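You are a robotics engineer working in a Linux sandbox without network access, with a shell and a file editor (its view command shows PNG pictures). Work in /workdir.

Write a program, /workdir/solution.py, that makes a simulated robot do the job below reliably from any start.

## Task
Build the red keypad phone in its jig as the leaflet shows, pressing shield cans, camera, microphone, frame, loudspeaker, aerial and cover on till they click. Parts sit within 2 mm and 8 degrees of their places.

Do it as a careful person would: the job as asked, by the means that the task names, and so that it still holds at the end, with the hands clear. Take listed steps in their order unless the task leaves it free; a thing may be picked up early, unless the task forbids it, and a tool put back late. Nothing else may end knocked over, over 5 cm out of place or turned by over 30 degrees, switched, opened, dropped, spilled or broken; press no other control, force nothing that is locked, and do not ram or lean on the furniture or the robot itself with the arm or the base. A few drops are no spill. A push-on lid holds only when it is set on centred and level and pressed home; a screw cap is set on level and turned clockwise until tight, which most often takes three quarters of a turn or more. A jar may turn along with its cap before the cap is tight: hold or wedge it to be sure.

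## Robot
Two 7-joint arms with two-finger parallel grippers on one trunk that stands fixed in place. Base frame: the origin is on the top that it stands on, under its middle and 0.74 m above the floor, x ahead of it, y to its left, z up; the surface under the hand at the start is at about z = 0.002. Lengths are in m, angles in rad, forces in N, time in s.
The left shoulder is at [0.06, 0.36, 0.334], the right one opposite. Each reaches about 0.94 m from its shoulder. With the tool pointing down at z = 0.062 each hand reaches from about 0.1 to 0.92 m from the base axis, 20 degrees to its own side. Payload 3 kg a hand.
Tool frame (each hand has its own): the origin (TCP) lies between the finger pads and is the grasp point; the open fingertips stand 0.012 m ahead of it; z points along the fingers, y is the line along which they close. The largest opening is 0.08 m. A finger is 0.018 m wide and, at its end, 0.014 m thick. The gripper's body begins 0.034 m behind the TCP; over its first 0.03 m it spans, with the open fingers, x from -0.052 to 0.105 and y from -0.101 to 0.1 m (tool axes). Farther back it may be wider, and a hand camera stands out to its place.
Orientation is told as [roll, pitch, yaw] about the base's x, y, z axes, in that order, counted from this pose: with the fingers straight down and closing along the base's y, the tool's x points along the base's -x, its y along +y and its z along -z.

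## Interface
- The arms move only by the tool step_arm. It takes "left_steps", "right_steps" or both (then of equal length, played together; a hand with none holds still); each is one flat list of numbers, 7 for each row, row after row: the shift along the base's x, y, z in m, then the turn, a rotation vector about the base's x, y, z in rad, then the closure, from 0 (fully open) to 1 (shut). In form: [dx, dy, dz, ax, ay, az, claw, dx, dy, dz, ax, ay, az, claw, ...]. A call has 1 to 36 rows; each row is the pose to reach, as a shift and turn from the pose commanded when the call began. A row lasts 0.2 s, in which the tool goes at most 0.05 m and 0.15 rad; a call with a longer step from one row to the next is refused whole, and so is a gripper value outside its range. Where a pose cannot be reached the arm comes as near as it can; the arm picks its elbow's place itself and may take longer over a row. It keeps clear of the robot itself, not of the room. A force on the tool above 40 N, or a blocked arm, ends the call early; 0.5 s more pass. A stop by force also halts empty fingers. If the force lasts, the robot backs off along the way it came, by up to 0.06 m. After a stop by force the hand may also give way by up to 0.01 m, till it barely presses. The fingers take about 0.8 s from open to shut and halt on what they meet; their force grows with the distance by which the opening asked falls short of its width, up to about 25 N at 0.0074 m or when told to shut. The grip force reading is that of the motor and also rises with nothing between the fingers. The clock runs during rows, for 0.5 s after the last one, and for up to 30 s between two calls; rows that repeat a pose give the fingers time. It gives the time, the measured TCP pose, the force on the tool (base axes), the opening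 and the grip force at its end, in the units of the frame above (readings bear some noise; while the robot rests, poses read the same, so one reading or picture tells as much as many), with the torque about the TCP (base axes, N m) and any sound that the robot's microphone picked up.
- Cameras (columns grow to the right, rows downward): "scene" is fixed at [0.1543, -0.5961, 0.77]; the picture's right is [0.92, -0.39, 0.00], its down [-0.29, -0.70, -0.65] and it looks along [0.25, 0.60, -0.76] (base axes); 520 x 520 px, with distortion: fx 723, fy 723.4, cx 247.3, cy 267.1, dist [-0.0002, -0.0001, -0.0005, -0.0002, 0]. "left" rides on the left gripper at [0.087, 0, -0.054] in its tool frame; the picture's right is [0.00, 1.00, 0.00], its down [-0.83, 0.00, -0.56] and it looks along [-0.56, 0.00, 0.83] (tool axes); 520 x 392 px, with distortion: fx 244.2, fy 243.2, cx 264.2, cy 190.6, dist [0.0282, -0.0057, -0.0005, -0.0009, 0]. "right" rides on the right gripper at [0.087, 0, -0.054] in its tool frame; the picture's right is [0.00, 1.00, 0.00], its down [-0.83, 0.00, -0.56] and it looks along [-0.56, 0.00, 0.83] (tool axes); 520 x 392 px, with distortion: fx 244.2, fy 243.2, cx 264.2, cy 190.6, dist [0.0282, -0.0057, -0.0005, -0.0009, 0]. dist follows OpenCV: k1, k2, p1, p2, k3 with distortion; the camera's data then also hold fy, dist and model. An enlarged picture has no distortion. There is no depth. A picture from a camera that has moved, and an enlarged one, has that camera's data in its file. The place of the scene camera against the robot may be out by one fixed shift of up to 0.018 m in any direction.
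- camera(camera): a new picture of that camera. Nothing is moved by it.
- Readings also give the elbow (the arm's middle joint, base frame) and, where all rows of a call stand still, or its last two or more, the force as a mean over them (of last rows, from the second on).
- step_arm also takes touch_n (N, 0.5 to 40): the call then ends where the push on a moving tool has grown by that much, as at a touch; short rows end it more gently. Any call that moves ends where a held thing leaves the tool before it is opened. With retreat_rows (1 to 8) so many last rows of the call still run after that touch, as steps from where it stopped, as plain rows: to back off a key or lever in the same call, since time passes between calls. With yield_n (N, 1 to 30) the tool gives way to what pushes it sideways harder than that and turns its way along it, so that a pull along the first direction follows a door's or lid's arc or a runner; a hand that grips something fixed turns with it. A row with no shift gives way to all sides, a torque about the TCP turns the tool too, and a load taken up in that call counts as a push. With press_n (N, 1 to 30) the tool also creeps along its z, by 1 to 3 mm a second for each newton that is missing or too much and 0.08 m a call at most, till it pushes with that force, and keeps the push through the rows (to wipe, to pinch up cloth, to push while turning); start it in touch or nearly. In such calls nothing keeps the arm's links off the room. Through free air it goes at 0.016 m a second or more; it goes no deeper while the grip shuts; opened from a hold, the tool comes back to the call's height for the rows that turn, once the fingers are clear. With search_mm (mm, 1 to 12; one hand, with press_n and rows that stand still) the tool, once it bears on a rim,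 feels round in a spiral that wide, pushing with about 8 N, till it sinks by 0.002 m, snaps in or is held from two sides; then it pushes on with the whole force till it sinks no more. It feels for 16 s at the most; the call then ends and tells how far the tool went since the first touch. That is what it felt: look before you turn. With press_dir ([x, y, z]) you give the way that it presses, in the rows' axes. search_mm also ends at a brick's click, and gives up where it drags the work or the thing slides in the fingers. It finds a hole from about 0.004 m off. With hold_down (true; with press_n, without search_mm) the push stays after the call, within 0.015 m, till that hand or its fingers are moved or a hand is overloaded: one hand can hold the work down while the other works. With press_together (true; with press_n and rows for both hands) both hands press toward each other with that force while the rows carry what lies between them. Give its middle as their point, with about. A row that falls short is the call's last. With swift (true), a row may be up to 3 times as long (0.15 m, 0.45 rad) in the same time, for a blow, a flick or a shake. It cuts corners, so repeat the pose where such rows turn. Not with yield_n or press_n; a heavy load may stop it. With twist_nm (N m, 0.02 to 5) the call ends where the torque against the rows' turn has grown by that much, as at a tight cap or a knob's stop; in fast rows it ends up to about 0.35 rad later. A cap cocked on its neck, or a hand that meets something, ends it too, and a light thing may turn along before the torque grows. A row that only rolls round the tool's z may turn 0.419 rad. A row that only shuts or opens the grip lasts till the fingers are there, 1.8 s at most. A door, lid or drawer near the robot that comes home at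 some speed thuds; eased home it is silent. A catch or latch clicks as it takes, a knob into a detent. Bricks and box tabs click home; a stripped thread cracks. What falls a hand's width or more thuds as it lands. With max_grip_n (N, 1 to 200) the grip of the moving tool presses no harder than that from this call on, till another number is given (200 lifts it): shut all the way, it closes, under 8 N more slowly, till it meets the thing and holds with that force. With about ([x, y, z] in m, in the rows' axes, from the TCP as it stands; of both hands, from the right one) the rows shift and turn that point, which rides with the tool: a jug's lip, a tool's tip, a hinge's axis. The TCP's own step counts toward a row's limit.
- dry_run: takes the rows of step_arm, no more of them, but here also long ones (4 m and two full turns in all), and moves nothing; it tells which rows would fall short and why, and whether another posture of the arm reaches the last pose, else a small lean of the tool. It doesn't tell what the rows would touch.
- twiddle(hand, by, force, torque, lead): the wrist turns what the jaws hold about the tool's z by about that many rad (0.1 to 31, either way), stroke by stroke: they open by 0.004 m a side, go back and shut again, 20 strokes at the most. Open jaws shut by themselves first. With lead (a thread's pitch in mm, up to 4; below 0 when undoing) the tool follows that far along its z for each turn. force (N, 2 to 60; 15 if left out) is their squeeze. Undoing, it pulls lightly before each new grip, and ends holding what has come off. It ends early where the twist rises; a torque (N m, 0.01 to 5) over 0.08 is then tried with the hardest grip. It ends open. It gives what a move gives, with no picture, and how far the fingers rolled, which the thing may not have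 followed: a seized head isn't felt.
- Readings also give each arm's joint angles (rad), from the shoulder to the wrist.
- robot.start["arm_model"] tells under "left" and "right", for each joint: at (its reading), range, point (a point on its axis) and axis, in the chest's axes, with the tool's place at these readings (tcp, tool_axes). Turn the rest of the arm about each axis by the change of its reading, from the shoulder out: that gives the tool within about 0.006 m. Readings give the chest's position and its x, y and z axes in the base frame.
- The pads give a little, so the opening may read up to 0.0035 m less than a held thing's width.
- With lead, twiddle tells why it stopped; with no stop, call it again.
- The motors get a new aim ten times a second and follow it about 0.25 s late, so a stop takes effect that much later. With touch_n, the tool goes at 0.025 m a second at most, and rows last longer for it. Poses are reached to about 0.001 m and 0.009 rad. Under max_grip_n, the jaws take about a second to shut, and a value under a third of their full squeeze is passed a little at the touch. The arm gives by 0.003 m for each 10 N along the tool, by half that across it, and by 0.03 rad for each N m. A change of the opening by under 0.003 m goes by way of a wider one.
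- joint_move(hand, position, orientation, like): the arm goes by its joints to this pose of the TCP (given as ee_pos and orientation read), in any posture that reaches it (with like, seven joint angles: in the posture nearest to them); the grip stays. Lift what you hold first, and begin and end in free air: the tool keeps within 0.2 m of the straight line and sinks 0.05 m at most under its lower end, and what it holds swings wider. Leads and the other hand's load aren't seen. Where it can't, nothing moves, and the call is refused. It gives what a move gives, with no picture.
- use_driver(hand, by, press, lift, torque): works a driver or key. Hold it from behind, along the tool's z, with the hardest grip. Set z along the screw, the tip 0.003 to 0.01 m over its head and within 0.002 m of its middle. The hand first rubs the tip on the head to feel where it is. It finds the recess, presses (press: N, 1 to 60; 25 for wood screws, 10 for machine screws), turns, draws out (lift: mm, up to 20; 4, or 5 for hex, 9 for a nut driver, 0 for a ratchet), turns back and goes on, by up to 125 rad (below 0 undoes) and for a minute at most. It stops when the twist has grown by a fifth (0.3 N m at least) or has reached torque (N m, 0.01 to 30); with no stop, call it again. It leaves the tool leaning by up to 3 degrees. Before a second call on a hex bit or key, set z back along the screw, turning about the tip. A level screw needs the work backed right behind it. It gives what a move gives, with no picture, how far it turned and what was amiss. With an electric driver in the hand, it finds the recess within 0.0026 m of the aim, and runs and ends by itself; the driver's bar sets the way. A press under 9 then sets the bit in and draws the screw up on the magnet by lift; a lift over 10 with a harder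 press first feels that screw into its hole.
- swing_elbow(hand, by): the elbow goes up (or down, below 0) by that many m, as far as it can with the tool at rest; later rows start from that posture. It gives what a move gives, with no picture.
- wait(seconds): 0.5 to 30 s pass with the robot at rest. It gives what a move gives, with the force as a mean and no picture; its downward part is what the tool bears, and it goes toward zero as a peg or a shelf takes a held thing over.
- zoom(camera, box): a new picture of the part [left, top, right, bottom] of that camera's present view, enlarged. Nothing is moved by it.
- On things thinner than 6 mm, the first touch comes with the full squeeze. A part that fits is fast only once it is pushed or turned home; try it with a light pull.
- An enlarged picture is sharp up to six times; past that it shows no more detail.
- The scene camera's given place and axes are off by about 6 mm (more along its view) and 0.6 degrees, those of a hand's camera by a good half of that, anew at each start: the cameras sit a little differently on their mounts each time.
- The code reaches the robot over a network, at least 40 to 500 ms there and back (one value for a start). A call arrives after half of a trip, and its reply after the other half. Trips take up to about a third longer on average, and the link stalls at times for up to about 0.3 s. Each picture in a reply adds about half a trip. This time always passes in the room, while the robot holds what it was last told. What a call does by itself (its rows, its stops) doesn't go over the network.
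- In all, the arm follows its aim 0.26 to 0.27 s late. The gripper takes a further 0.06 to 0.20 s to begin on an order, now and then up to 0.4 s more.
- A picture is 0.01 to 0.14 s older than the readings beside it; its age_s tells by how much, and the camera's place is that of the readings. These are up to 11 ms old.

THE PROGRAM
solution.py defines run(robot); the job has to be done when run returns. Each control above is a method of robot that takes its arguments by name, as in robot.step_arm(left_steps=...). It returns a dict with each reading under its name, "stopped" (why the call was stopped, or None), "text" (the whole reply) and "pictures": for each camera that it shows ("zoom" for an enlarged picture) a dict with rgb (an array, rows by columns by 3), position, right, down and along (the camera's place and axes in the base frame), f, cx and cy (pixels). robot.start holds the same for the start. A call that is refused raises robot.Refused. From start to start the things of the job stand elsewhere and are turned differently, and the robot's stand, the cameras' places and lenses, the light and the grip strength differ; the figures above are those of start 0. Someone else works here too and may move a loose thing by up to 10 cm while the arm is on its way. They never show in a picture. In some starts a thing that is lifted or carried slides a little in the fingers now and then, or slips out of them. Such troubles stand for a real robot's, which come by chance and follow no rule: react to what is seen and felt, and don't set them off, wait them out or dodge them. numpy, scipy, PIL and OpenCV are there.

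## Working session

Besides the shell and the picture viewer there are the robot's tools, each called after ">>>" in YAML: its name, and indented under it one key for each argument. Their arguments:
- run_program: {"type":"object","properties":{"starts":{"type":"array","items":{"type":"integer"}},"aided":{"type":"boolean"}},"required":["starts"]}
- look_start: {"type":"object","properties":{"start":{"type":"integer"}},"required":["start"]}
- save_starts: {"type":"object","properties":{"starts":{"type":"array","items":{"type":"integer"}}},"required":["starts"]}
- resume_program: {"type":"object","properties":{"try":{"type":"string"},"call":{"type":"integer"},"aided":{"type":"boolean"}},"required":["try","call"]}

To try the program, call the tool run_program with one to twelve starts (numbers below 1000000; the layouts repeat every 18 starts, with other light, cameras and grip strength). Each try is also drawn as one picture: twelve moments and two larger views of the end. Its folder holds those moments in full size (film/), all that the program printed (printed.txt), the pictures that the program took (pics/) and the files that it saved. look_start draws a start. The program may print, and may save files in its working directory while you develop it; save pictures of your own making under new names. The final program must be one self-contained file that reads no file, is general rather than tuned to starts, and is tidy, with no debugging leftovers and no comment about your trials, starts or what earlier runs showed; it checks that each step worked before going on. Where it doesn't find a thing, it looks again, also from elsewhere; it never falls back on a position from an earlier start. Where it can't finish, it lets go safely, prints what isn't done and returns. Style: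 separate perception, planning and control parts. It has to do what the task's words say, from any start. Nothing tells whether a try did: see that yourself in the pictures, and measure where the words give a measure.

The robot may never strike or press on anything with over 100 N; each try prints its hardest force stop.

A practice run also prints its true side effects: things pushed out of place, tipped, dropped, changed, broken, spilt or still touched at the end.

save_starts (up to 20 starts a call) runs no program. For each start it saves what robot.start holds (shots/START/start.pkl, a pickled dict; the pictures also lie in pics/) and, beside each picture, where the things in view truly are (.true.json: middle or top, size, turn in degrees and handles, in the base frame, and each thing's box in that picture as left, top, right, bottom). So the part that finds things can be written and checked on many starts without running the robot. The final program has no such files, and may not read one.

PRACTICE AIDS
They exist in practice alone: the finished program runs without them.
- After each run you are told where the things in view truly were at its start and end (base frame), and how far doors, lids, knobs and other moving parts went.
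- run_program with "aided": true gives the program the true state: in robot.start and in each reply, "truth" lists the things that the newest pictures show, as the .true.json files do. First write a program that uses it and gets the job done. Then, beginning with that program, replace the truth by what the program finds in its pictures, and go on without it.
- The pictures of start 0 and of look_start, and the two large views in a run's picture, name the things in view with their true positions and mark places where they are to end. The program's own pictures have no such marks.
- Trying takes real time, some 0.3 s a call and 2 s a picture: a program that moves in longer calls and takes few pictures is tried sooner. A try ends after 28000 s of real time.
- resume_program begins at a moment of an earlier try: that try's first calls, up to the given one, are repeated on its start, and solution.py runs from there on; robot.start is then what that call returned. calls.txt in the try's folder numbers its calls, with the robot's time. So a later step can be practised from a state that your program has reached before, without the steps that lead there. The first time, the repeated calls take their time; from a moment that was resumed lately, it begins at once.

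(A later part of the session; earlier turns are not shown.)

```bash
cd /workdir && cat src/f_task.py
```

```text
# ======================================================================================
# Planning: grasps
# ======================================================================================

FULL_OPENING, HALF_FINGER = 80.2, 8.9
SPARE = 5.0  # by which the open fingers are wider than the part
NEAR_BASE = 150.0  # nearer than this to an arm's base, a part is hard to grip
HAUL = 32.0  # how far a tray may be drawn out


def finger_points(narrow, wide):
    """The undersides of both fingertips, over a range of openings, in the tool's frame."""
    x = np.linspace(-HALF_FINGER, HALF_FINGER, 19)
    y = np.arange(narrow / 2, wide / 2 + 14.2, 0.7)
    x, y = (grid.ravel() for grid in np.meshgrid(x, np.r_[-y, y]))
    return np.c_[x, y, np.full(len(x), TIP)]


def depths_in(things, ground, points):
    """How deep the points lie under the top of the things or the ground; negative where they are clear."""
    depths = ground.height_at(points) - points[:, 2]
    for model, T in things:
        if np.linalg.norm(T[:2, 3] - points[0, :2]) < model.radius + 130:
            local = apply(inverse(T), points)
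            depths = np.maximum(depths, model.height_at(local) - local[:, 2])
    return depths


def depth_in(things, ground, points):
    return depths_in(things, ground, points).max()


def backed(T, distance):
    return shifted(T, -distance * T[:3, 2])


def hover(T, height=TRAVEL_HEIGHT):
    return at_height(backed(T, 10), max(height, T[2, 3] + 8))


def carrying_height(things, points, tools):
    """The height of the TCP at which the points, in the frame of each of the tool poses, pass over all things."""
    top = max(top_of(model, T) for model, T in things)
    return max(top, 18) + 5 - min((points @ T[2, :3]).min() for T in tools)


def turned_about(point, turn):
    return pose(point) @ pose(turn=turn) @ pose(-np.array(point))


def leaned(T, lean, inset=2.0):
    """The tool's pose T, leaned so that a point near the fingertips' lower corner takes the place of their middle.

    A positive lean lifts the camera; a negative one draws the back of the hand away.
    """
    return T @ pose((0, 0, TIP), (0, lean, 0)) @ pose((np.clip(lean / 0.3, -1, 1) * (HALF_FINGER - inset), 0, -TIP))


@dataclass
class Grasp:
    grip: Grip
    width: float
    opening: float
    turn: float  # by which a symmetric part is taken round
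    hold: np.ndarray  # the tool's pose on the turned part, once that is in the fingers
    skew: np.ndarray  # from there to the tool's pose while the fingers close
    cost: float
    hand: object = None
    grounded: bool = False  # the part is so thin that the fingertips must touch what it lies on

    @property
    def squeeze(self):
        """By how much the opening asked for falls short of the width; the fingers are never told to shut."""
        return min(self.grip.squeeze, self.width - 4.3)

    def tool_at(self, T):
        return T @ flat(0, 0, 0, self.turn) @ self.hold @ self.skew


def tool_on(grip, shift, tip, flip):
    """The tool's pose square on a part, with the fingertips at the height tip."""
    if grip.axis == ACROSS:
        return tool_down(0, shift, tip + TIP, flip + np.pi / 2)
    return tool_down(shift, 0, tip + TIP, flip)


def fitting_grasps(part):
    """The ways to hold a part for fitting it. Skewed ones keep the hand's body off a thing beside the part."""
    symmetry = part.model.symmetry or 8
    for (rank, grip), step, flip in itertools.product(enumerate(part.grips), range(symmetry), (0, np.pi)):
        width, turn = part.model.size[grip.axis], 2 * np.pi * step / symmetry
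        for shift in grip.shifts:
            hold = tool_on(grip, shift, grip.tip, flip)
            dislike = (abs(shift) - abs(grip.shifts[0])) / 10 + 3 * rank + 5 * bool(step and part.tray)
            yield Grasp(grip, width, width + SPARE, turn, hold, np.eye(4), dislike)
            yield Grasp(grip, width, width + SPARE / 2, turn, hold, np.eye(4), dislike + 3)
            for side, roll in itertools.product((-1, 1), (0, 0.05, 0.1)) if part.model.radius > 60 else ():
                skew = turned_about((0, 0, TIP), (side * roll, 0, 0)) @ pose((0, side * (37.5 - width / 2), 0))
                yield Grasp(grip, width, FULL_OPENING, turn, hold, skew, dislike + 2 + 20 * roll)
        hold = leaned(tool_on(grip, 0, grip.tip, flip), -0.3)
        yield Grasp(grip, width, width + SPARE, turn, hold, np.eye(4), 3 * rank + 5 * bool(step and part.tray) + 4)


def leaning_grasps(part):
    """Further ways, for a part that lies aslant or out of easy reach. They only serve to lay it on the mat."""
    for grip, flip in itertools.product(part.grips, (0, np.pi)):
        width, length = part.model.size[[grip.axis, 1 - grip.axis]]
        x, y, z = -(part.pose @ tool_on(grip, 0, 0, flip))[2, :3]
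        roll, pitch = -np.arcsin(y), np.arctan2(x, z)  # these would set the tool upright
        leans = np.r_[np.radians([0, -15, 15, -26, 30, -34, 44, 48, 52]), [pitch, pitch / 2] if abs(pitch) > 0.04 else []]
        shifts = (0, -length / 3, length / 3) if length > 15 or tilt_of(part.pose) > 0.04 else (0,)
        for shift, lean, share in itertools.product(shifts, leans, (0, 0.5, 1) if abs(roll) > 0.04 else (0,)):
            hold = leaned(tool_on(grip, shift, min(part.model.size[2] - 4.5, 1), flip), lean)
            dislike = 1 + 4 * abs(lean - pitch) + 12 * abs(share * roll) + abs(shift) / 5
            yield Grasp(grip, width, width + SPARE + 1, 0.0, hold, turned_about((0, 0, TIP), (share * roll, 0, 0)), dislike)


def pad_contact(model, axis, tool):
    """The area of the pad that meets less of the part; the tool's pose is in the part's frame."""
    length, height = model.size[1 - axis], model.patches[0].z
    sides = np.mgrid[-1:1:2j, -length / 2 + 0.25:length / 2:0.5, 0.1:height:0.2].reshape(3, 2, -1).T
    sides[..., 0] *= model.size[axis] / 2
    x, _, z = apply(inverse(tool), sides[..., [axis, 1 - axis, 2]]).T
    return 0.1 * np.sum((np.abs(x) < HALF_FINGER) & (z < TIP) & (z > -5.3), axis=1).min()


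def make_room(part, grasp, T, things, ground):
    """Raises the grasp until the fingers clear all round the part at T. Tells how much of a full hold is left."""
    tool = grasp.tool_at(T)
    depth = depth_in(things, ground, apply(tool, finger_points(grasp.width, grasp.opening + 1)))
    grasp.grounded = part.model.patches[0].z < 2 and depth > -0.3
    lift = depth - 0.1 if grasp.grounded else max(0, depth + 0.3)
    ample = min(part.model.size[1 - grasp.grip.axis], 14) * min(part.model.patches[0].z, 2.2)
    full = np.clip(pad_contact(part.model, grasp.grip.axis, grasp.hold @ grasp.skew), 0.7 * ample, ample)
    grasp.hold = raised(grasp.hold, lift / T[2, 2])
    share = min(1, pad_contact(part.model, grasp.grip.axis, grasp.hold @ grasp.skew) / full)
    grasp.cost += 0.3 * lift + 10 * (1 - share)
    grasp.cost += sum(4 for failed in part.failed_grasps if np.abs(failed - tool)[:3, :3].max() < 0.2)
    return share


def release_pose(part, grasp, held, T, things, ground):
    """Where the tool lets go of a part that is to lie at T; held is the part's pose in the tool's frame."""
    exact = T @ inverse(held)
    turn = rotvec(exact @ inverse(levelled_tool(exact)))
    lean = tilt_of(grasp.hold @ FINGERS_DOWN)
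    limit = max(0.35, lean - 0.3) if part.model.radius > 20 or lean > 0.1 else 0.0
    tool = pose(turn=turn * min(1, limit / (np.linalg.norm(turn) + 1e-9))) @ levelled_tool(exact)
    tool = shifted(tool, T[:3, 3] - (tool @ held)[:3, 3])
    outline = part.model.patches[0].outline
    sag = T[2, 3] - apply(tool @ held, np.c_[outline, 0 * outline[:, 0]])[:, 2].min()
    depth = depth_in(things, ground, apply(tool, finger_points(grasp.width, grasp.width + SPARE)))
    return raised(tool, max(depth, sag - 0.5) + 0.5)


def best_grasp(part, start, goal, hands, things, ground, leaning=False):
    """The cheapest grasp that takes the part from start to goal; None if there is none. The goal may be None."""
    best, bound = None, 30.0
    grasps = [*fitting_grasps(part), *(leaning_grasps(part) if leaning else ())]
    grasps = [grasp for grasp in grasps if make_room(part, grasp, start, things, ground) > (0.2 if leaning else 0.65)]
    for grasp in sorted(grasps, key=lambda grasp: grasp.cost):
        if grasp.cost >= bound:
            break
        stops = [grasp.tool_at(start)]
        if goal is not None:
            stops.append(release_pose(part, grasp, inverse(grasp.hold), goal, things, ground))
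            grasp.cost += 0.6 * ((stops[1] @ inverse(grasp.hold))[2, 3] - goal[2, 3])
        for hand in hands:
            cost = grasp.cost + hand.reluctance
            for tool in stops:
                cost += hand.planner.effort([hover(tool), tool]) if cost < bound else 0
            if cost < bound:
                best, bound = replace(grasp, hand=hand, cost=cost), cost
    return best


def roomier_place(part, things, ground):
    """The nearest pose to which a hemmed-in part can be slid so that the fingers get round it; None if there is none."""
    things = [(model, T) for model, T in things if apart(T, part.pose) < model.radius + part.model.radius + 50]
    foot = part.model.rim(flat(0, 0, 0.8))
    steps = np.mgrid[-24:25:1.5, -24:25:1.5, -1.6:1.61:0.1].reshape(3, -1).T
    steps = steps[np.argsort(np.linalg.norm(steps * [1, 1, 10], axis=1))]
    for spare in (SPARE + 6, SPARE + 1.5):
        fingers = [apply(tool_on(grip, 0, max(grip.tip, 0.8), 0), finger_points(width, width + spare)[::2])
                   for grip in part.grips for width in [part.model.size[grip.axis]]]
        for x, y, turn in steps:
            T = levelled(part.pose) @ flat(x, y, 0, turn)
            if (all(depth_in(things, ground, apply(between(levelled(part.pose), T, share), foot)) < 0 for share in (1, 0.5))
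                    and any(depth_in(things, ground, apply(T, points)) < 0 for points in fingers)):
                return T
    return None


def fingertip_on(hands, spot, axis):
    """A hand and its pose just over a spot, for setting the shut fingers on it side by side along the axis."""
    options = []
    for hand, flip, lean in itertools.product(hands, (0, np.pi), (0, -0.3)):
        yaw = flip + (np.pi / 2 if axis == ACROSS else 0)
        cost = hand.reluctance + abs(wrap(yaw_of(spot) + yaw - hand.yaw)) / 3 - 12 * lean
        options.append((cost, hand, leaned(spot @ tool_down(0, 0, TIP + 1.2, yaw), lean, inset=0)))
    return cheapest(options)


def from_base(hands, T):
    """The level way to T from the nearest arm's base."""
    return min(((T[:3, 3] - hand.planner.kinematics.shoulder) * [1, 1, 0] for hand in hands), key=np.linalg.norm)


def raking(part, hands, things, ground):
    """For a part that lies too near an arm's base: a hand, and its pose with one of the open fingers beside the part.

    Closing the fingers then draws the part away from the base.
    """
    middle, foot = part.pose[:3, 3], part.model.rim(raised(part.pose, 0.8))
    sweep, options = finger_points(part.model.size[:2].max(), FULL_OPENING)[::3], []
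    away = unit(from_base(hands, part.pose))
    for turn, outward in itertools.product(np.radians(range(-72, 73, 12)), (0, 2, 4)):
        along = apply(flat(0, 0, 0, turn), away)
        spot = middle + outward * away + along * (((foot - middle - outward * away) @ along).min() - 2)
        if all(depth_in(things, ground, foot + gone * along) < 0 for gone in (8, 16, 24)):
            for side, lean in itertools.product((-1, 1), (0, -0.3, 0.6, 0.8, 0.86)):
                T = tool_down(*spot + (TIP + 1.5) * UP, np.arctan2(along[1], along[0]) - side * np.pi / 2)
                T = leaned(T, lean, inset=0) @ pose((0, side * FULL_OPENING / 2, 0))
                if depth_in(things, ground, apply(T, sweep)) < -1:
                    options += [(hand.reluctance + abs(lean) + 3 * abs(turn) + outward, hand, T) for hand in hands]
    return cheapest(options)


def hauling(tray, stands, away, hands, things, ground):
    """For drawing a tray away from an arm's base by one of its empty pedestals: a hand with its pose, and the shift."""
    rim = tray.model.rim(raised(tray.pose, -3))
    others = [(model, T) for model, T in things if not covers(tray.model, tray.pose, T[:3, 3], -10)]
    for turn in (0, 0.4, -0.4, 0.8, -0.8):
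        shift = HAUL * apply(flat(0, 0, 0, turn), away)
        if all(depth_in(others, ground, rim + share * shift) < 0 and hands[0].planner.is_open(rim + share * shift)
               for share in (0.6, 1.2)):
            options = [(hand.reluctance + apart(T, tray.pose) / 20, hand, at_height(T @ tool_down(0, 0, 0, yaw), TRAY_TOP + 2 + TIP))
                       for _, T in stands for hand in hands for yaw in np.arange(4) * np.pi / 2]
            return cheapest([option for option in options if option[1].planner.effort([shifted(option[2], shift)]) < 15]), shift
    return None, None


def free_places(part, near, things, ground, room):
    """Poses on the bare blue mat with room for the part and the fingers, the nearest first."""
    bare = ground.blue_mat & (room.distance(ground.points) > 15)
    for model, T in things:
        bare &= ~covers(model, T, ground.points, 3)
    half = part.model.size[:2] / 2 + np.where(part.model.size[:2] < 80, 22, 4)
    patch = np.mgrid[-1:1:13j, -1:1:13j, 0:1].reshape(3, -1).T * [*half, 0]
    spots = ground.points[::6, ::6][bare[::6, ::6]]
    for spot in spots[np.argsort(np.linalg.norm(spots - near[:3, 3], axis=1))]:
        for turn in (0, np.pi / 2, -np.pi / 2, np.pi):
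            T = flat(*spot, yaw_of(near) + turn)
            if bare[ground.cell_of(apply(T, patch))].all():
                yield T


# ======================================================================================
# Planning: where to look from, and where to wait
# ======================================================================================

STATION_HEIGHT = 340.0
STATIONS = [(130, -30), (130, 250), (-70, 250), (-70, -310), (130, -310), (-70, -30)]  # from the jig's middle


def camera_at(position, yaw, pitch=0.0):
    T = flat(0, 0, 0, yaw) @ pose(turn=(0, pitch, 0)) @ FINGERS_DOWN
    return shifted(T, position - apply(T, NOMINAL_MOUNT[:3, 3]))


def cheapest(options):
    """Of (cost, hand, tool pose) options, the hand and pose that are best once the arm's effort is added."""
    best, bound = None, np.inf
    for cost, hand, T in sorted(options, key=lambda option: option[0]):
        if cost < bound:
            cost += hand.planner.effort([T])
            if cost < bound:
                best, bound = (hand, T), cost
    return best


def station(hands, x, y):
    """A hand and its pose for a wide look down on the spot."""
    options = []
    for hand, dx, yaw in itertools.product(hands, (0, 30, -40), (0, -0.45, 0.45)):
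        T = camera_at(np.array([x + dx, y, STATION_HEIGHT]), yaw, 0.42)
        far = np.linalg.norm(T[:2, 3] - hand.planner.kinematics.shoulder[:2])
        options.append((abs(dx) / 30 + 2 * abs(yaw) + min(hand.reluctance, 1) + far / 300, hand, T))
    return cheapest(options)


def vantage(hand, point, yaw, height, slant, unlike=None):
    """A pose from which the camera sees the point from about this height and angle to the vertical.

    The line of sight differs from that of the view named unlike.
    """
    options = []
    for turn, lower, tip, pitch, aside in itertools.product(
            (0, -0.5, 0.5, -1, 1, -1.6, 1.6, -2.3, 2.3, np.pi), (0, 0.2, -0.3), (0, -0.2, 0.25), (0, 0.3, 0.55, -0.2),
            (0, -0.55, 0.55) if slant < 0.4 else (0,)):
        sight = apply(flat(0, 0, 0, yaw + turn), (-np.tan(slant + tip), aside, 1))
        T = camera_at(point + height * (1 - lower) * sight, yaw + turn, pitch)
        if (T[2, 3] > TRAVEL_HEIGHT - 1 and 0.1 < slant + tip + pitch < 1.05
                and (unlike is None or unit(sight) @ unit(unlike.camera[:3, 3] - point) < 0.93)):
            options.append((2 * abs(turn) + 8 * (abs(lower) + abs(tip) + abs(pitch) + abs(aside)), hand, T))
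    best = cheapest(options)


def calibration_poses(hand, jig):
    """Near and far looks at the jig from many sides."""
    towards = jig.pose[:3, 3] - hand.planner.kinematics.shoulder
    poses = []
    for i, turn in enumerate(np.linspace(-2.5, 2.5, 11)):
        yaw = np.arctan2(towards[1], towards[0]) + turn
        for height, slant in [(205, 0.17), (115, 0.65)][::1 if i % 2 else -1] + [(150, 0.85)]:
            back = np.array([np.cos(yaw), np.sin(yaw), 0]) * np.tan(slant)
            T = camera_at(jig.pose[:3, 3] + height * (UP - back), yaw)
            if hand.planner.effort([T]) < 7.5:
                poses.append(T)
                break
    return poses


def parking(hand, work):
    """A pose and a posture to wait in, which leave the other arm room over the place of work."""
    planner, options = hand.planner, []
    x, y, _ = planner.kinematics.shoulder
    column = np.array([[(*work, z, 60) for z in (100, 200, 300)]])
    for angle, height in itertools.product(np.radians([60, 45, 30, 15, 0, -15]), (430, 600)):
        T = tool_down(x + 320 * np.cos(angle), y + np.sign(y) * 320 * np.sin(angle), height, np.sign(y) * angle)
        q, cost = planner.postures(T)
        if len(q):
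            crowding = np.maximum(120 - gaps(planner.body(q[cost.argmin()])[0][:, None], column), 0).sum()
            options.append((cost.min() - 2 * angle + height / 500 + crowding / 30, T, q[cost.argmin()]))
    return min(options, key=lambda option: option[0])[1:]
```

```bash
cd /workdir && cat src/g_hand.py
```

```text
# ======================================================================================
# Control
# ======================================================================================

MOST_ROWS = 36
BLOCKED = 6.0  # newtons against the fingers where they should be free


class Trouble(Exception):
    """A step did not work; the job looks again and tries anew."""


class Refusal(Trouble):
    """The robot has not carried out a call."""


class Link:
    """Makes the calls to the robot, and keeps the latest readings and what was heard."""

    def __init__(self, robot):
        self.robot, self.reply, self.sounds = robot, robot.start, set()

    def call(self, control, **arguments):
        try:
            reply = getattr(self.robot, control)(**arguments)
        except self.robot.Refused as refusal:
            raise Refusal(f"{control} was refused: {refusal}") from None
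        self.sounds.update(sound.strip() for sound in (reply.get("heard") or "").split(","))
        if "clock" in reply and "left_ee_pos" in reply:
            self.reply = reply
        return reply

    def has_heard(self, sound):
        """Whether the sound has come since this was last asked."""
        heard = sound in self.sounds
        self.sounds.discard(sound)
        return heard


class Hand:
    """One arm with its gripper and camera."""

    def __init__(self, side, link, room):
        self.side, self.link = side, link
        chest = np.eye(4)
        chest[:3, :3] = Rotation.from_matrix(np.array(link.reply["chest axes"]).T).as_matrix()
        chest[:3, 3] = 1000 * np.array(link.reply["chest position"])
        scene_camera = 1000 * np.array(link.reply["pictures"]["scene"]["position"])
        self.planner = Planner(Kinematics(link.reply["arm_model"][side], chest), room, chest[:3, 3], scene_camera)
        self.eye = Eye()
        self.asked_opening = FULL_OPENING
        self.reluctance = 0.0  # to use this hand rather than the other
        self.swaying = False

    def reading(self, name):
        return np.array(self.link.reply[f"{self.side}_{name}"])

    @property
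    def joints(self):
        return self.reading("joint angles")

    @property
    def tool(self):
        turn = Rotation.from_euler("xyz", self.reading("orientation")).as_rotvec()
        return pose(1000 * self.reading("ee_pos"), turn) @ FINGERS_DOWN

    @property
    def yaw(self):
        return yaw_of(self.tool @ FINGERS_DOWN)

    @property
    def opening(self):
        return 1000 * float(self.reading("width"))

    @property
    def push(self):
        return float(self.reading("contact_force")[2])

    def rows(self, shifts, openings=None, yaws=0.0, **options):
        """Runs rows of shifts and turns from the present pose. Tells why it stopped, if it did."""
        openings = np.broadcast_to(self.asked_opening if openings is None else openings, len(shifts))
        turns = np.outer(np.broadcast_to(yaws, len(shifts)), UP)
        rows = np.c_[np.array(shifts) / 1000, turns, np.clip(1 - openings / FULL_OPENING, 0, 1)]
        self.asked_opening = openings[-1]
        return self.link.call("step_arm", **{f"{self.side}_steps": rows.ravel().tolist()}, **options)["stopped"]

    def shift(self, shift, pace=45.0, **options):
        """Moves in a straight line, by about the pace in each row."""
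        count = min(int(np.linalg.norm(shift) / pace) + 1, MOST_ROWS)
        return self.rows(np.arange(1, count + 1)[:, None] / count * np.array(shift), **options)

    def set_opening(self, opening, rows=1):
        if abs(opening - self.asked_opening) > 0.5:
            self.rows(np.zeros((rows, 3)), np.linspace(self.opening, min(opening, FULL_OPENING), rows + 1)[1:])

    def move_joints(self, T, like):
        """One even turn of the joints. False if the robot refuses it."""
        orientation = Rotation.from_matrix((T @ FINGERS_DOWN)[:3, :3]).as_euler("xyz")
        try:
            reply = self.link.call("joint_move", hand=self.side, position=(T[:3, 3] / 1000).tolist(),
                                   orientation=orientation.tolist(), like=np.array(like).tolist())
        except Refusal:
            log("refused")
            return False
        if reply["stopped"]:
            raise Trouble(reply["stopped"])
        return True

    def move_near(self, T):
        """A short move that keeps the arm's posture."""
        self.swaying = False
        if not self.move_joints(T, self.joints):
            stopped = self.shift(T[:3, 3] - self.tool[:3, 3], pace=5)
            if stopped:
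                raise Trouble(stopped)
            if np.linalg.norm(T[:3, 3] - self.tool[:3, 3]) > 2.5:
                self.give_up(T)

    def give_up(self, *poses):
        self.planner.missed += poses
        raise Trouble(f"the {self.side} hand does not get there")

    def rise(self):
        if self.tool[2, 3] < self.planner.floor - 1.5:
            self.move_near(at_height(self.tool, self.planner.floor))

    def follow(self, goal, T=None, splits=3):
        """Turns the joints evenly to the goal, where the tool is at T. What is refused whole is tried in halves."""
        if self.move_joints(self.planner.kinematics.forward(goal)[2][0] if T is None else T, goal):
            return True
        if not splits:
            self.planner.shun(goal)
        return splits and self.follow((self.joints + goal) / 2, None, splits - 1) and self.follow(goal, T, splits - 1)

    def go(self, *poses):
        """Travels to the first pose, in a posture from which the others can be reached."""
        if np.abs(poses[0] - self.tool)[:3, :3].max() < 0.1 and np.linalg.norm(poses[0][:3, 3] - self.tool[:3, 3]) < 2:
            return
        self.rise()
        self.swaying = True
        for _ in range(4):
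            way = self.planner.way_to(self.joints, poses)
            if way is None:
                break
            if all(self.follow(q) for q in way[:-1]) and self.follow(way[-1], poses[0]):
                return
        self.give_up(*poses)

    def settle(self, T, sideways, upward):
        """Comes down to a near pose, anew until the arm lands within the tolerances. False if it meets something."""
        for attempt in range(7):
            self.move_near(raised(T, 2.5))
            if self.push < BLOCKED:
                self.move_near(T)
            if self.push >= BLOCKED:
                return False
            within = np.array([sideways, sideways, upward]) + 0.03 * attempt
            if np.all(np.abs(self.tool - T)[:3, 3] < within + 0.2) and np.all(np.abs(self.steady_tool() - T)[:3, 3] < within):
                return True
        if np.abs(self.tool - T)[:3, 3].max() > 1.3:
            self.give_up(T)
        return True

    def steady_tool(self):
        return self.zoom(PICTURE / 2, 6).tool

    def holds(self, width, squeeze):
        return width - squeeze + 0.7 < self.opening < width + 2.5 and self.reading("grasp_force") > 1.5

    def let_go(self):
        """Whatever went before: sets down what the fingers hold, and rises."""
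        if len(self.planner.load) and self.reading("grasp_force") > 1.5:
            self.shift((0, 0, TIP - self.tool[2, 3]), pace=4, touch_n=3)
        self.planner.carry()
        if self.tool[2, 3] < TRAVEL_HEIGHT - 6:
            self.set_opening(min(self.opening + 4, FULL_OPENING))
            self.shift((0, 0, TRAVEL_HEIGHT - self.tool[2, 3]), pace=10)

    def press(self, most):
        """Presses down in small steps until the force is reached or a click is heard. Tells whether one was."""
        self.link.call("wait", seconds=0.5)
        idle = self.push
        for _ in range(20):
            self.rows([(0, 0, -0.45), (0, 0, -0.9), (0, 0, -0.9), (0, 0, -0.9)])
            log("    press z %.2f F %.1f" % (self.tool[2, 3] - TIP, self.push - idle))
            if self.link.has_heard("snap"):
                return True
            if self.push - idle > most - 2:
                break
        return False

    def touch_down(self, force):
        """Sinks till the fingertips bear on what lies under them."""
        self.rows(np.zeros((8, 3)), press_n=force, press_dir=[0, 0, -1])
        log("    touch z %.2f F %.1f" % (self.tool[2, 3] - TIP, self.push))

    def drag(self, shift, turn, wiggle=0.0):
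        """Bears lightly on what lies under the fingers, moves and turns with it, and lifts off."""
        self.touch_down(2)
        shares, angles = np.r_[np.linspace(0, 1, 22), np.ones(MOST_ROWS - 22)], np.linspace(0, 2 * np.pi, 10)
        shifts = np.outer(shares, shift)
        shifts[22:32, :2] += wiggle * np.c_[np.cos(angles), np.sin(angles)]
        self.rows(shifts, yaws=turn * shares**1.5, press_n=2, press_dir=[0, 0, -1])
        log("    drag z %.2f F %.1f" % (self.tool[2, 3] - TIP, self.push))
        self.shift((0, 0, 8), pace=4)

    def zoom(self, middle, power):
        if self.swaying:
            self.link.call("wait", seconds=0.5)
            self.swaying = False
        half = PICTURE / 2 / power
        middle = np.clip(middle, half, PICTURE - half)
        box = np.clip(np.r_[middle - half, middle + half], 0, np.tile(PICTURE, 2))
        picture = self.link.call("zoom", camera=self.side, box=box.tolist())["pictures"]["zoom"]
        if power == 1:
            self.eye.balance(picture["rgb"])
        return View(picture, self.eye, self.eye.tool_pose(picture, self.tool), self.opening)

    def look(self, point, radius):
        """A picture of a ball round the point."""
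        local = apply(inverse(self.tool @ self.eye.mount), point)
        middle = PICTURE / 2 + NOMINAL_FOCAL * local[:2] / local[2]
        return self.zoom(middle, np.clip(PICTURE[1] / 2 * local[2] / NOMINAL_FOCAL / (radius + 0.03 * local[2]), 1.05, 6))

    def overview(self):
        """The whole picture, and four enlarged ones that cover the bench below."""
        return self.zoom(PICTURE / 2, 1), [self.zoom(np.array(middle), 2.6)
                                           for middle in itertools.product((166, 358), (76, 218))]


class Arms:
    """Both hands. One works while the other waits out of the way."""

    def __init__(self, link, room):
        self.hands = [Hand(side, link, room) for side in ("left", "right")]
        self.unfit, self.parking, self.working = [], {}, None

    def other(self, hand):
        return self.hands[hand is self.hands[0]]

    def choose_parking(self, work):
        for hand in self.hands:
            hand.planner.other = NOBODY
            self.parking[hand] = parking(hand, work)

    def free(self):
        """The hands, for planning as if each had the other one parked."""
        for hand in self.hands:
            other = self.other(hand)
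            hand.planner.other = other.planner.body(self.parking[other][1])
        return self.hands

    def park(self, hand):
        other, T = self.other(hand), self.parking[hand][0]
        hand.planner.other = other.planner.body(other.joints)
        if np.linalg.norm(T[:3, 3] - hand.tool[:3, 3]) > 20:
            hand.go(T)

    def use(self, hand):
        other = self.other(hand)
        self.park(other)
        hand.planner.other = other.planner.body(other.joints)
        self.working = hand
        hand.reluctance, other.reluctance = 0.0, 1.5 + 20 * (other in self.unfit)
        return hand
```

```bash
cd /workdir && cat src/h_job.py
```

```text
# ======================================================================================
# The job
# ======================================================================================

WALLS = (425.0, 525.0)  # the far and the left wall are no nearer than this to the jig's middle
LEAFLET = 170.0  # nor is the leaflet's foot
STEEP_VIEW, SIDE_VIEW = (205, 0.17), (115, 0.7)  # the camera's height over a thing, and its angle to the vertical


class Builder:
    def __init__(self, robot):
        self.link, self.room, self.bench = Link(robot), Room(), Bench()
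        self.arms = Arms(self.link, self.room)

    # ---------------------------------------------------------------- looking round

    def assume_room(self, far_wall, left_wall, leaflet):
        slope = LEAFLET_SLOPE * (self.room.ground[..., 0] - leaflet)
        self.room.furnish(far_wall, left_wall, np.clip(slope, 0, TALLEST))

    def overview(self, x, y):
        """A wide picture of the bench round the spot, and enlarged ones."""
        choice = station(self.arms.free(), x, y)
        if choice is None:
            raise Trouble("no hand gets to a place to look from")
        hand = self.arms.use(choice[0])
        hand.set_opening(FULL_OPENING)
        hand.go(choice[1])
        return hand.overview()

    @staticmethod
    def sheet(tiles):
        return Sheet(tiles, tiles[0].camera[:3, 3] + [10, 0, 0], np.array([220, 300]), 0.55)

    def survey(self):
        """Finds the jig, looks at the whole bench, calibrates the cameras, and finds all that lies there."""
        left, right = (hand.tool[1, 3] for hand in self.arms.hands)
        for hand in self.arms.hands:
            hand.shift((min(0, 400 - hand.tool[0, 3]), 0, 380 - hand.tool[2, 3]))
        self.assume_room(690, max(left + 150, 530), 430)
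        self.arms.choose_parking((300, (left + right) / 2))
        looks = []
        for aside in (50, -200, 250, 50):
            look = self.attempt(self.overview, 250, (left + right) / 2 + aside)
            looks += [look] if look else []
            if look and self.bench.find_jig([self.sheet(look[1])]):
                break
        else:
            raise Trouble("the jig is not to be seen")
        x, y = self.bench.jig.pose[:2, 3]
        self.assume_room(x + WALLS[0], y + WALLS[1], x + LEAFLET)
        self.arms.choose_parking((x, y))
        looks += filter(None, [self.attempt(self.overview, x + dx, y + dy) for dx, dy in STATIONS[:-1]])
        for hand in sorted(self.arms.hands, key=lambda hand: hand.reluctance):
            self.calibrate(hand)
        self.bench.take_stock([self.sheet(tiles) for _, tiles in looks])
        self.bench.ground = Ground([wide for wide, _ in looks])
        heights = self.bench.ground.tall_things(self.bench.things(), self.room.ground)
        self.room.furnish(x + WALLS[0], y + WALLS[1], heights)
        return True

    def look_at_jig(self, hand, T):
        self.arms.use(hand).go(T)
        if not len(hand.eye.blues):
            hand.zoom(PICTURE / 2, 1)
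        return hand.look(self.bench.jig.pose[:3, 3] + 10 * UP, 75)

    def calibrate(self, hand):
        jig = self.bench.jig
        self.arms.free()
        views = list(filter(None, [self.attempt(self.look_at_jig, hand, T) for T in calibration_poses(hand, jig)]))
        result = calibrate(jig.model, jig.pose, views) if len(views) > 2 else None
        log("calibrated", hand.side, len(views), result and (desc(result.pose), "sup %.2f" % result.support), (inverse(NOMINAL_MOUNT) @ hand.eye.mount)[:3, 3], 1000 * rotvec(inverse(NOMINAL_MOUNT) @ hand.eye.mount), "%.4f" % hand.eye.focal_gain, np.std(hand.eye.differences or [[0]], axis=0)[:3])
        keep("calibration_" + hand.side, views, jig=jig.pose)
        if result and result.support > 0.5:
            jig.pose = result.pose
        else:
            self.arms.unfit.append(hand)
            hand.reluctance += 20

    def search(self, part):
        """Takes the next lead for a part that is not where it was thought to be, or looks for new ones."""
        if part.leads:
            part.pose = part.leads.pop(0)
            return
        middle = self.bench.jig.pose[:2, 3]
        near = middle if part.pose is None else part.pose[:2, 3]
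        sheets = []
        for spot in sorted(middle + np.array(STATIONS), key=lambda spot: np.linalg.norm(spot - near)):
            look = self.attempt(self.overview, *spot)
            if look:
                sheets.insert(0, self.sheet(look[1]))
                if self.bench.find_part(part, sheets[:1], 0.5):
                    return
        if not self.bench.find_part(part, sheets, 0.2):
            raise Trouble(f"the {part.name} is not to be seen")

    # ---------------------------------------------------------------- measuring

    @staticmethod
    def look_from(hand, point, yaw, height, slant, unlike=None):
        T = vantage(hand, point, yaw, height, slant, unlike)
        if T is None:
            raise Trouble(f"the {hand.side} hand cannot look there")
        hand.go(T)

    @staticmethod
    def look_at(hand, part, T, spare=3.0):
        return hand.look(apply(T, (0, 0, part.model.size[2] / 2)), min(1.1 * part.model.radius + spare, 70 + spare))

    def pin_down(self, part, hand, yaw):
        """Measures a loose part from two sides. Returns the pictures; None if they do not show it clearly."""
        model, thought = part.model, part.pose
        yaw += (0, 1.6, -1.6)[part.misses % 3]
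        hand.set_opening(FULL_OPENING)
        self.look_from(hand, thought[:3, 3], yaw, STEEP_VIEW[0], max(STEEP_VIEW[1], model.radius / 260))
        views = [self.look_at(hand, part, thought, 14)]
        as_thought = fit(model, thought, views)
        leads = sightings(model, [close_sheet(views[0], model, thought, 16)], thought[2, 3])
        merit, T = max([(as_thought.score**3, as_thought.pose), *leads], key=lambda lead: lead[0])
        log("   steep %.2f" % as_thought.score**3, ["%.2f" % score for score, _ in leads], desc(inverse(thought) @ T))
        keep("steep_" + part.name, views[:merit < 0.3], T=thought)
        score = 0.0
        if merit > 0.12:
            T = model.turned_to(T, yaw_of(thought))
            self.look_from(hand, T[:3, 3], yaw, *SIDE_VIEW, unlike=views[0])
            views.append(self.look_at(hand, part, T, 10))
            cover = self.bench.neighbours(part, T)
            result = measure(model, T, views, cover)
            score = result.score
            log("   found", desc(result.pose), "sup %.2f like %.2f" % (result.support, result.likeness))
            keep("found_" + part.name, views, T=T, result=result.pose)
            if score > 0.6 - 0.07 * part.doubts:
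                levels = part.rest, np.median(self.bench.heights_under(part, result.pose))
                part.pose = model.turned_to(laid_flat(model, result.pose, views, levels, cover), yaw_of(thought))
                part.misses, part.doubts, part.leads = 0, 0, []
                return views
        part.misses += 1
        part.doubts = (part.doubts + 1) % 3 if score > 0.25 + 0.15 * part.doubts else 0
        if not part.doubts:
            self.search(part)
        return None

    def inspect(self, part):
        """Measures a part that has been let go at its place, and the parts that carry it. False if it is not there."""
        hand, looks = self.arms.working, []
        hand.rise()
        hand.set_opening(FULL_OPENING)
        for height, slant in (SIDE_VIEW, STEEP_VIEW):
            if looks or apart(hand.tool, part.place) > 45 or hand.tool[2, 3] > TRAVEL_HEIGHT + 10:
                self.look_from(hand, part.place[:3, 3], hand.yaw, height, slant, looks[0][0] if looks else None)
            looks.append([self.look_at(hand, part, part.place, 6)])
            if part.model.radius < 60:
                looks[-1].append(hand.look(raised(self.bench.jig.pose, 20)[:3, 3], 62))
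        keep("set_" + part.name, [*looks[0], *looks[1]], place=part.place, cover=[(p.name, p.pose) for p in self.bench.parts if p.fitted])
        part.pose = part.place
        self.bench.measure_hosts(part, looks)
        result = measure(part.model, part.place, [looks[1][0], looks[0][0]], self.bench.neighbours(part, part.place))
        part.pose = result.pose if result.score > 0.35 else part.place
        log("   RESULT", part.name, (inverse(part.place) @ part.model.turned_to(result.pose, yaw_of(part.place)))[:3, 3], np.degrees(rotvec(inverse(part.place) @ part.model.turned_to(result.pose, yaw_of(part.place)))), "misfit %.2f %.2f" % misfit(part), "sup %.2f like %.2f" % (result.support, result.likeness))
        return result.score > 0.35

    def in_hand(self, hand, part, held):
        """The part's pose in the tool's frame."""
        view = self.look_at(hand, part, hand.tool @ held)
        result = measure_held(part.model, view, held)
        log("   held", (inverse(held) @ result.pose)[:3, 3], np.degrees(rotvec(inverse(held) @ result.pose)), "sup %.2f" % result.support, "w %.2f" % hand.opening)
        keep("held_" + part.name, [view], held=held, result=result.pose)
        return result.pose

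    # ---------------------------------------------------------------- handling

    def pick(self, part, grasp):
        """Grips and lifts the part; returns its pose in the tool's frame."""
        hand, tool = grasp.hand, grasp.tool_at(part.pose)
        part.failed_grasps.append(tool)
        hand.go(hover(tool), tool)
        hand.set_opening(grasp.opening)
        hand.move_near(backed(tool, 8))
        if not hand.settle(raised(tool, 1.3 * grasp.grounded), 0.6, 0.3 if 2 < part.model.patches[0].z < 4.2 else 0.6):
            raise Trouble(f"the fingers meet something beside the {part.name}")
        if grasp.grounded:
            hand.touch_down(1)
        view = self.look_at(hand, part, part.pose)
        cover = self.bench.neighbours(part, part.pose)
        last = fit(part.model, part.pose, [view], 1.5, LEVEL, cover, part.pose)
        log("   before grip", (inverse(part.pose) @ last.pose)[:3, 3], "sup %.2f" % last.support, "F %.1f" % hand.push)
        if last.support < 0.4 or apart(last.pose, part.pose) > 1.6:
            keep("moved_" + part.name, [view], T=part.pose)
            raise Trouble(f"the {part.name} has moved")
        lying = last.pose
        held = inverse(grasp.hold) if grasp.opening > 80 else inverse(view.tool) @ lying @ flat(0, 0, 0, grasp.turn)
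        hand.set_opening(grasp.width - grasp.squeeze, rows=8)
        hand.move_near(backed(hand.tool, 10))
        if not hand.holds(grasp.width, grasp.squeeze):
            raise Trouble(f"the {part.name} is not in the fingers")
        if part.tray and lying[2, 3] > 10 and not covers(self.bench.jig.model, self.bench.jig.pose, lying[:3, 3]):
            self.bench.stands.append((part.model, at_height(levelled(lying), 13.3 - part.model.size[2])))
        return held

    def lay(self, part, grasp, held, goal):
        """Carries the part to the goal and lets it go."""
        hand, things = grasp.hand, self.bench.things(but=[part])

        def release():
            return release_pose(part, grasp, held, goal, things, self.bench.ground)

        load = np.vstack([part.model.rim(held)[::4], finger_points(grasp.width, grasp.width)[::40]])
        hand.planner.carry(load, carrying_height(things, load, (hand.tool, release())))
        try:
            hand.rise()
            held = self.in_hand(hand, part, held)
            hand.go(hover(release(), hand.planner.floor), release())
            hand.move_near(raised(release(), 5))
            held = self.in_hand(hand, part, held)
            if not any(hand.settle(raised(release(), spare), 0.3, 0.5) for spare in (0, 1.2, 2.4)):
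                raise Trouble(f"the {part.name} meets something")
            log("   release at", (inverse(goal) @ release() @ held)[:3, 3], "F %.1f" % hand.push)
        finally:
            part.pose = hand.tool @ held @ flat(0, 0, 0, -grasp.turn)
        hand.set_opening(grasp.width + SPARE - 1)
        hand.planner.carry()
        hand.move_near(raised(hand.tool, 12))

    def carry(self, part, grasp, goal):
        """Takes the part to the goal. If that fails while it is still in the fingers, it is laid back."""
        origin = part.pose @ flat(0, 0, 0, grasp.turn)
        held = self.pick(part, grasp)
        try:
            self.lay(part, grasp, held, goal)
        except Trouble:
            if grasp.hand.holds(grasp.width, grasp.squeeze):
                self.lay(part, grasp, held, origin)
            else:
                part.placed = misfit(part)[0] < 3
                self.bench.drop(part)
            raise
        part.failed_grasps.pop()

    def plan(self, part, goal, leaning=False):
        things = self.bench.things(but=[part])
        self.room.strew(things, self.bench.ground)
        return best_grasp(part, part.pose, goal, self.arms.free(), things, self.bench.ground, leaning)

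    def plan_aside(self, part):
        """A grasp and a free place on the mat from which the part can be fitted."""
        things, ground, tried = self.bench.things(but=[part]), self.bench.ground, []
        if self.plan(part, None, leaning=True):
            for goal in free_places(part, part.place, self.bench.things(), ground, self.room):
                if len(tried) > 24:
                    break
                if all(apart(goal, T) > 50 or abs(wrap(yaw_of(goal) - yaw_of(T))) > 1 for T in tried):
                    tried.append(goal)
                    onward = best_grasp(part, goal, part.place, self.arms.free(), things, ground)
                    grasp = onward and self.plan(part, goal, leaning=True)
                    if grasp:
                        return grasp, goal
        return None, None

    def move(self, part, aside=False):
        """Takes the part to its place, or else to the mat. Tells whether it has gone to its place."""
        views = None
        for _ in range(10):
            if part.pose is None:
                self.search(part)
            grasp, goal = None if aside else self.plan(part, part.mouth), part.mouth
            direct = grasp is not None
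            if views and not direct and not aside and self.draw_out(part):
                return False
            if not direct:
                grasp, goal = self.plan_aside(part)
            log("  plan", part.name, desc(part.pose), "direct" if direct else "aside", grasp and (grasp.hand.side, grasp.grip.axis, "cost %.1f open %.0f turn %.0f" % (grasp.cost, grasp.opening, np.degrees(grasp.turn)), desc(grasp.hold @ grasp.skew @ FINGERS_DOWN)))
            if views and not grasp:
                return self.shove(part)
            if views and grasp.hand.eye is views[0].eye:
                self.arms.use(grasp.hand)
                self.carry(part, grasp, goal)
                return direct
            views = self.pin_down(part, *self.onlooker(part, grasp))
        raise Trouble(f"the {part.name} cannot be pinned down")

    def onlooker(self, part, grasp):
        """The hand that is to measure the part, and its yaw."""
        if grasp:
            return self.arms.use(grasp.hand), yaw_of(grasp.tool_at(part.pose) @ FINGERS_DOWN)
        options = [(hand.reluctance, hand, vantage(hand, part.pose[:3, 3], 0.0, *SIDE_VIEW)) for hand in self.arms.free()]
        choice = cheapest([option for option in options if option[2] is not None])
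        if choice is None:
            raise Trouble(f"the {part.name} is out of reach")
        return self.arms.use(choice[0]), yaw_of(choice[1] @ FINGERS_DOWN)

    def reach_for(self, choice, opening=0.0):
        """Brings the chosen hand to its pose."""
        if choice is None:
            raise Trouble("no hand gets there")
        hand, T = choice
        self.arms.use(hand).go(hover(T), T)
        hand.set_opening(opening)
        hand.move_near(T)
        return hand

    def shove(self, part):
        """Shifts a part that cannot be gripped where it lies. Tells whether it has gone to its place."""
        if lies_near_place(part):
            self.nudge(part)
            return True
        things = self.bench.things(but=[part])
        goal = roomier_place(part, things, self.bench.ground)
        if goal is not None and not np.allclose(goal, levelled(part.pose), atol=0.05):
            log("  slide to", desc(goal))
            self.slide(part, goal)
            return False
        raise Trouble(f"there is no way to grip the {part.name}")

    def draw_out(self, part):
        """Gets a part away from an arm's base, with its tray if it stands on one. False if there is no way to."""
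        hands, tray = self.arms.free(), part.tray
        away = from_base(hands, part.pose)
        if np.linalg.norm(away) > NEAR_BASE:
            return False
        if self.bench.stands_on_tray(part):
            return not tray.hauled and self.haul(tray, unit(away))
        choice = raking(part, hands, self.bench.things(but=[part]), self.bench.ground)
        log("  rake", choice and (choice[0].side, desc(choice[1] @ FINGERS_DOWN)))
        if choice:
            hand = self.reach_for(choice, FULL_OPENING)
            hand.touch_down(1)
            hand.set_opening(2 * part.model.radius, rows=16)
            hand.set_opening(2 * part.model.radius + 8)
            hand.shift((0, 0, 10), pace=4)
            along = unit((hand.tool[:3, 3] - part.pose[:3, 3]) @ hand.tool[:3, 1] * hand.tool[:3, 1])
            part.pose = shifted(part.pose, (FULL_OPENING / 2 - part.model.radius - 2.5) * along)
        return bool(choice)

    def haul(self, tray, away):
        """Draws the tray out by one of its empty pedestals. False if there is no way to."""
        stands = [(model, T) for model, T in self.bench.stands if model.radius < 20 and covers(tray.model, tray.pose, T[:3, 3])]
        choice, shift = hauling(tray, stands, away, self.arms.free(), self.bench.things(but=[tray]), self.bench.ground)
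        log("  haul", choice and (choice[0].side, desc(choice[1] @ FINGERS_DOWN)), shift)
        if choice:
            tray.hauled = True
            hand = self.reach_for(choice, 28)
            hand.set_opening(0, rows=8)
            log("   pedestal", hand.opening)
            before = hand.tool
            hand.shift(shift, pace=2)
            self.bench.move_with_load(tray, shifted(tray.pose, (hand.tool - before)[:3, 3] * [1, 1, 0]))
            hand.set_opening(28)
            hand.shift((0, 0, 15), pace=5)
        return bool(choice)

    def slide(self, part, goal, wiggle=0.0):
        """Slides the part to the goal under the shut fingers."""
        start = levelled(part.pose)
        spot = part.press.spot if part.press else (0, 0, part.model.size[2])
        hand = self.reach_for(fingertip_on(self.arms.free(), start @ pose(spot), np.argmax(part.model.size[:2])))
        hand.drag((goal[:3, 3] - start[:3, 3]) * [1, 1, 0], wrap(yaw_of(goal) - yaw_of(start)), wiggle)
        part.pose = goal

    def nudge(self, part):
        """Eases a part that lies on the rim of its pocket into it."""
        part.pose = part.model.turned_to(part.pose, yaw_of(part.place))
        self.slide(part, part.place, wiggle=0.8)
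        part.nudges, part.presses = part.nudges + 1, 0

    def press(self, part, check=True):
        """Presses the part home with the shut fingers, harder each time."""
        spot = raised(part.place, CLICK_RISE) @ pose(part.press.spot)
        hand = self.reach_for(fingertip_on(self.arms.free(), spot, part.press.axis))
        part.clicked = hand.press(part.press.force * (1 + part.presses / 2)) or not check
        part.presses = 0 if part.clicked else part.presses + 1
        hand.shift((0, 0, 8), pace=4)
        if not part.clicked:
            raise Trouble(f"the {part.name} has not clicked")

    def secure_host(self, part):
        """Presses the part's host home again if it has been heard to pop."""
        host = part.host
        if isinstance(host, Part) and host.press and (self.link.has_heard("pop") or not host.clicked):
            host.clicked = False
            self.press(host, check=host.presses < 2)

    def bring(self, part):
        """One step toward laying the part into its place."""
        if part.pose is None:
            self.search(part)
        blocker = self.bench.blocker(part)
        if blocker:
            self.move(blocker, aside=True)
        else:
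            part.placed, part.presses = self.move(part), 0

    def seat(self, part):
        """Checks a part that was let go at its place. Tells whether it lies well; if not, it is eased in or given up."""
        seen = self.inspect(part)
        if seen and lies_in_place(part) and part.presses < 2:
            return True
        part.placed = seen and lies_near_place(part) and part.nudges % 3 < 2
        if part.placed:
            self.nudge(part)
        else:
            part.nudges += seen
            print(f"the {part.name} has not gone into its place")
        return False

    def install(self, part):
        """One try at getting the part into its place. True once it is there."""
        if not part.placed:
            self.bring(part)
        if not part.placed:
            return False
        part.clicked = part.clicked or self.link.has_heard("snap") and part.press is not None
        if not part.clicked and not self.seat(part):
            return False
        self.secure_host(part)
        if part.press:
            if not part.clicked:
                self.press(part)
            self.secure_host(part)
            if self.inspect(part) and misfit(part)[1] > CLICK_RISE - 0.3:
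                self.press(part, check=False)
                self.secure_host(part)
        part.fitted = True
        part.pose = at_height(levelled(part.pose), part.place[2, 3])
        return True

    def attempt(self, step, *arguments):
        """Runs a step. If it runs into trouble, the hands let go and the result is None."""
        try:
            return step(*arguments)
        except Trouble as trouble:
            print(trouble)
            for hand in self.arms.hands:
                hand.let_go()
            return None

    def build(self):
        for part in self.bench.loose():
            log("==", part.name, "clock", self.link.reply["clock"])
            self.link.has_heard("snap")
            if not any(self.attempt(self.install, part) for _ in range(16)):
                return

    def finish(self):
        for hand in self.arms.hands:
            self.attempt(self.arms.park, hand)
        missing = [part.name for part in self.bench.loose()]
        print("Not fitted: " + ", ".join(missing) if missing else "The phone is built.")
        log("clock", self.link.reply["clock"])


def run(robot):
    builder = Builder(robot)
    if builder.attempt(builder.survey):
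        builder.build()
    builder.finish()
```

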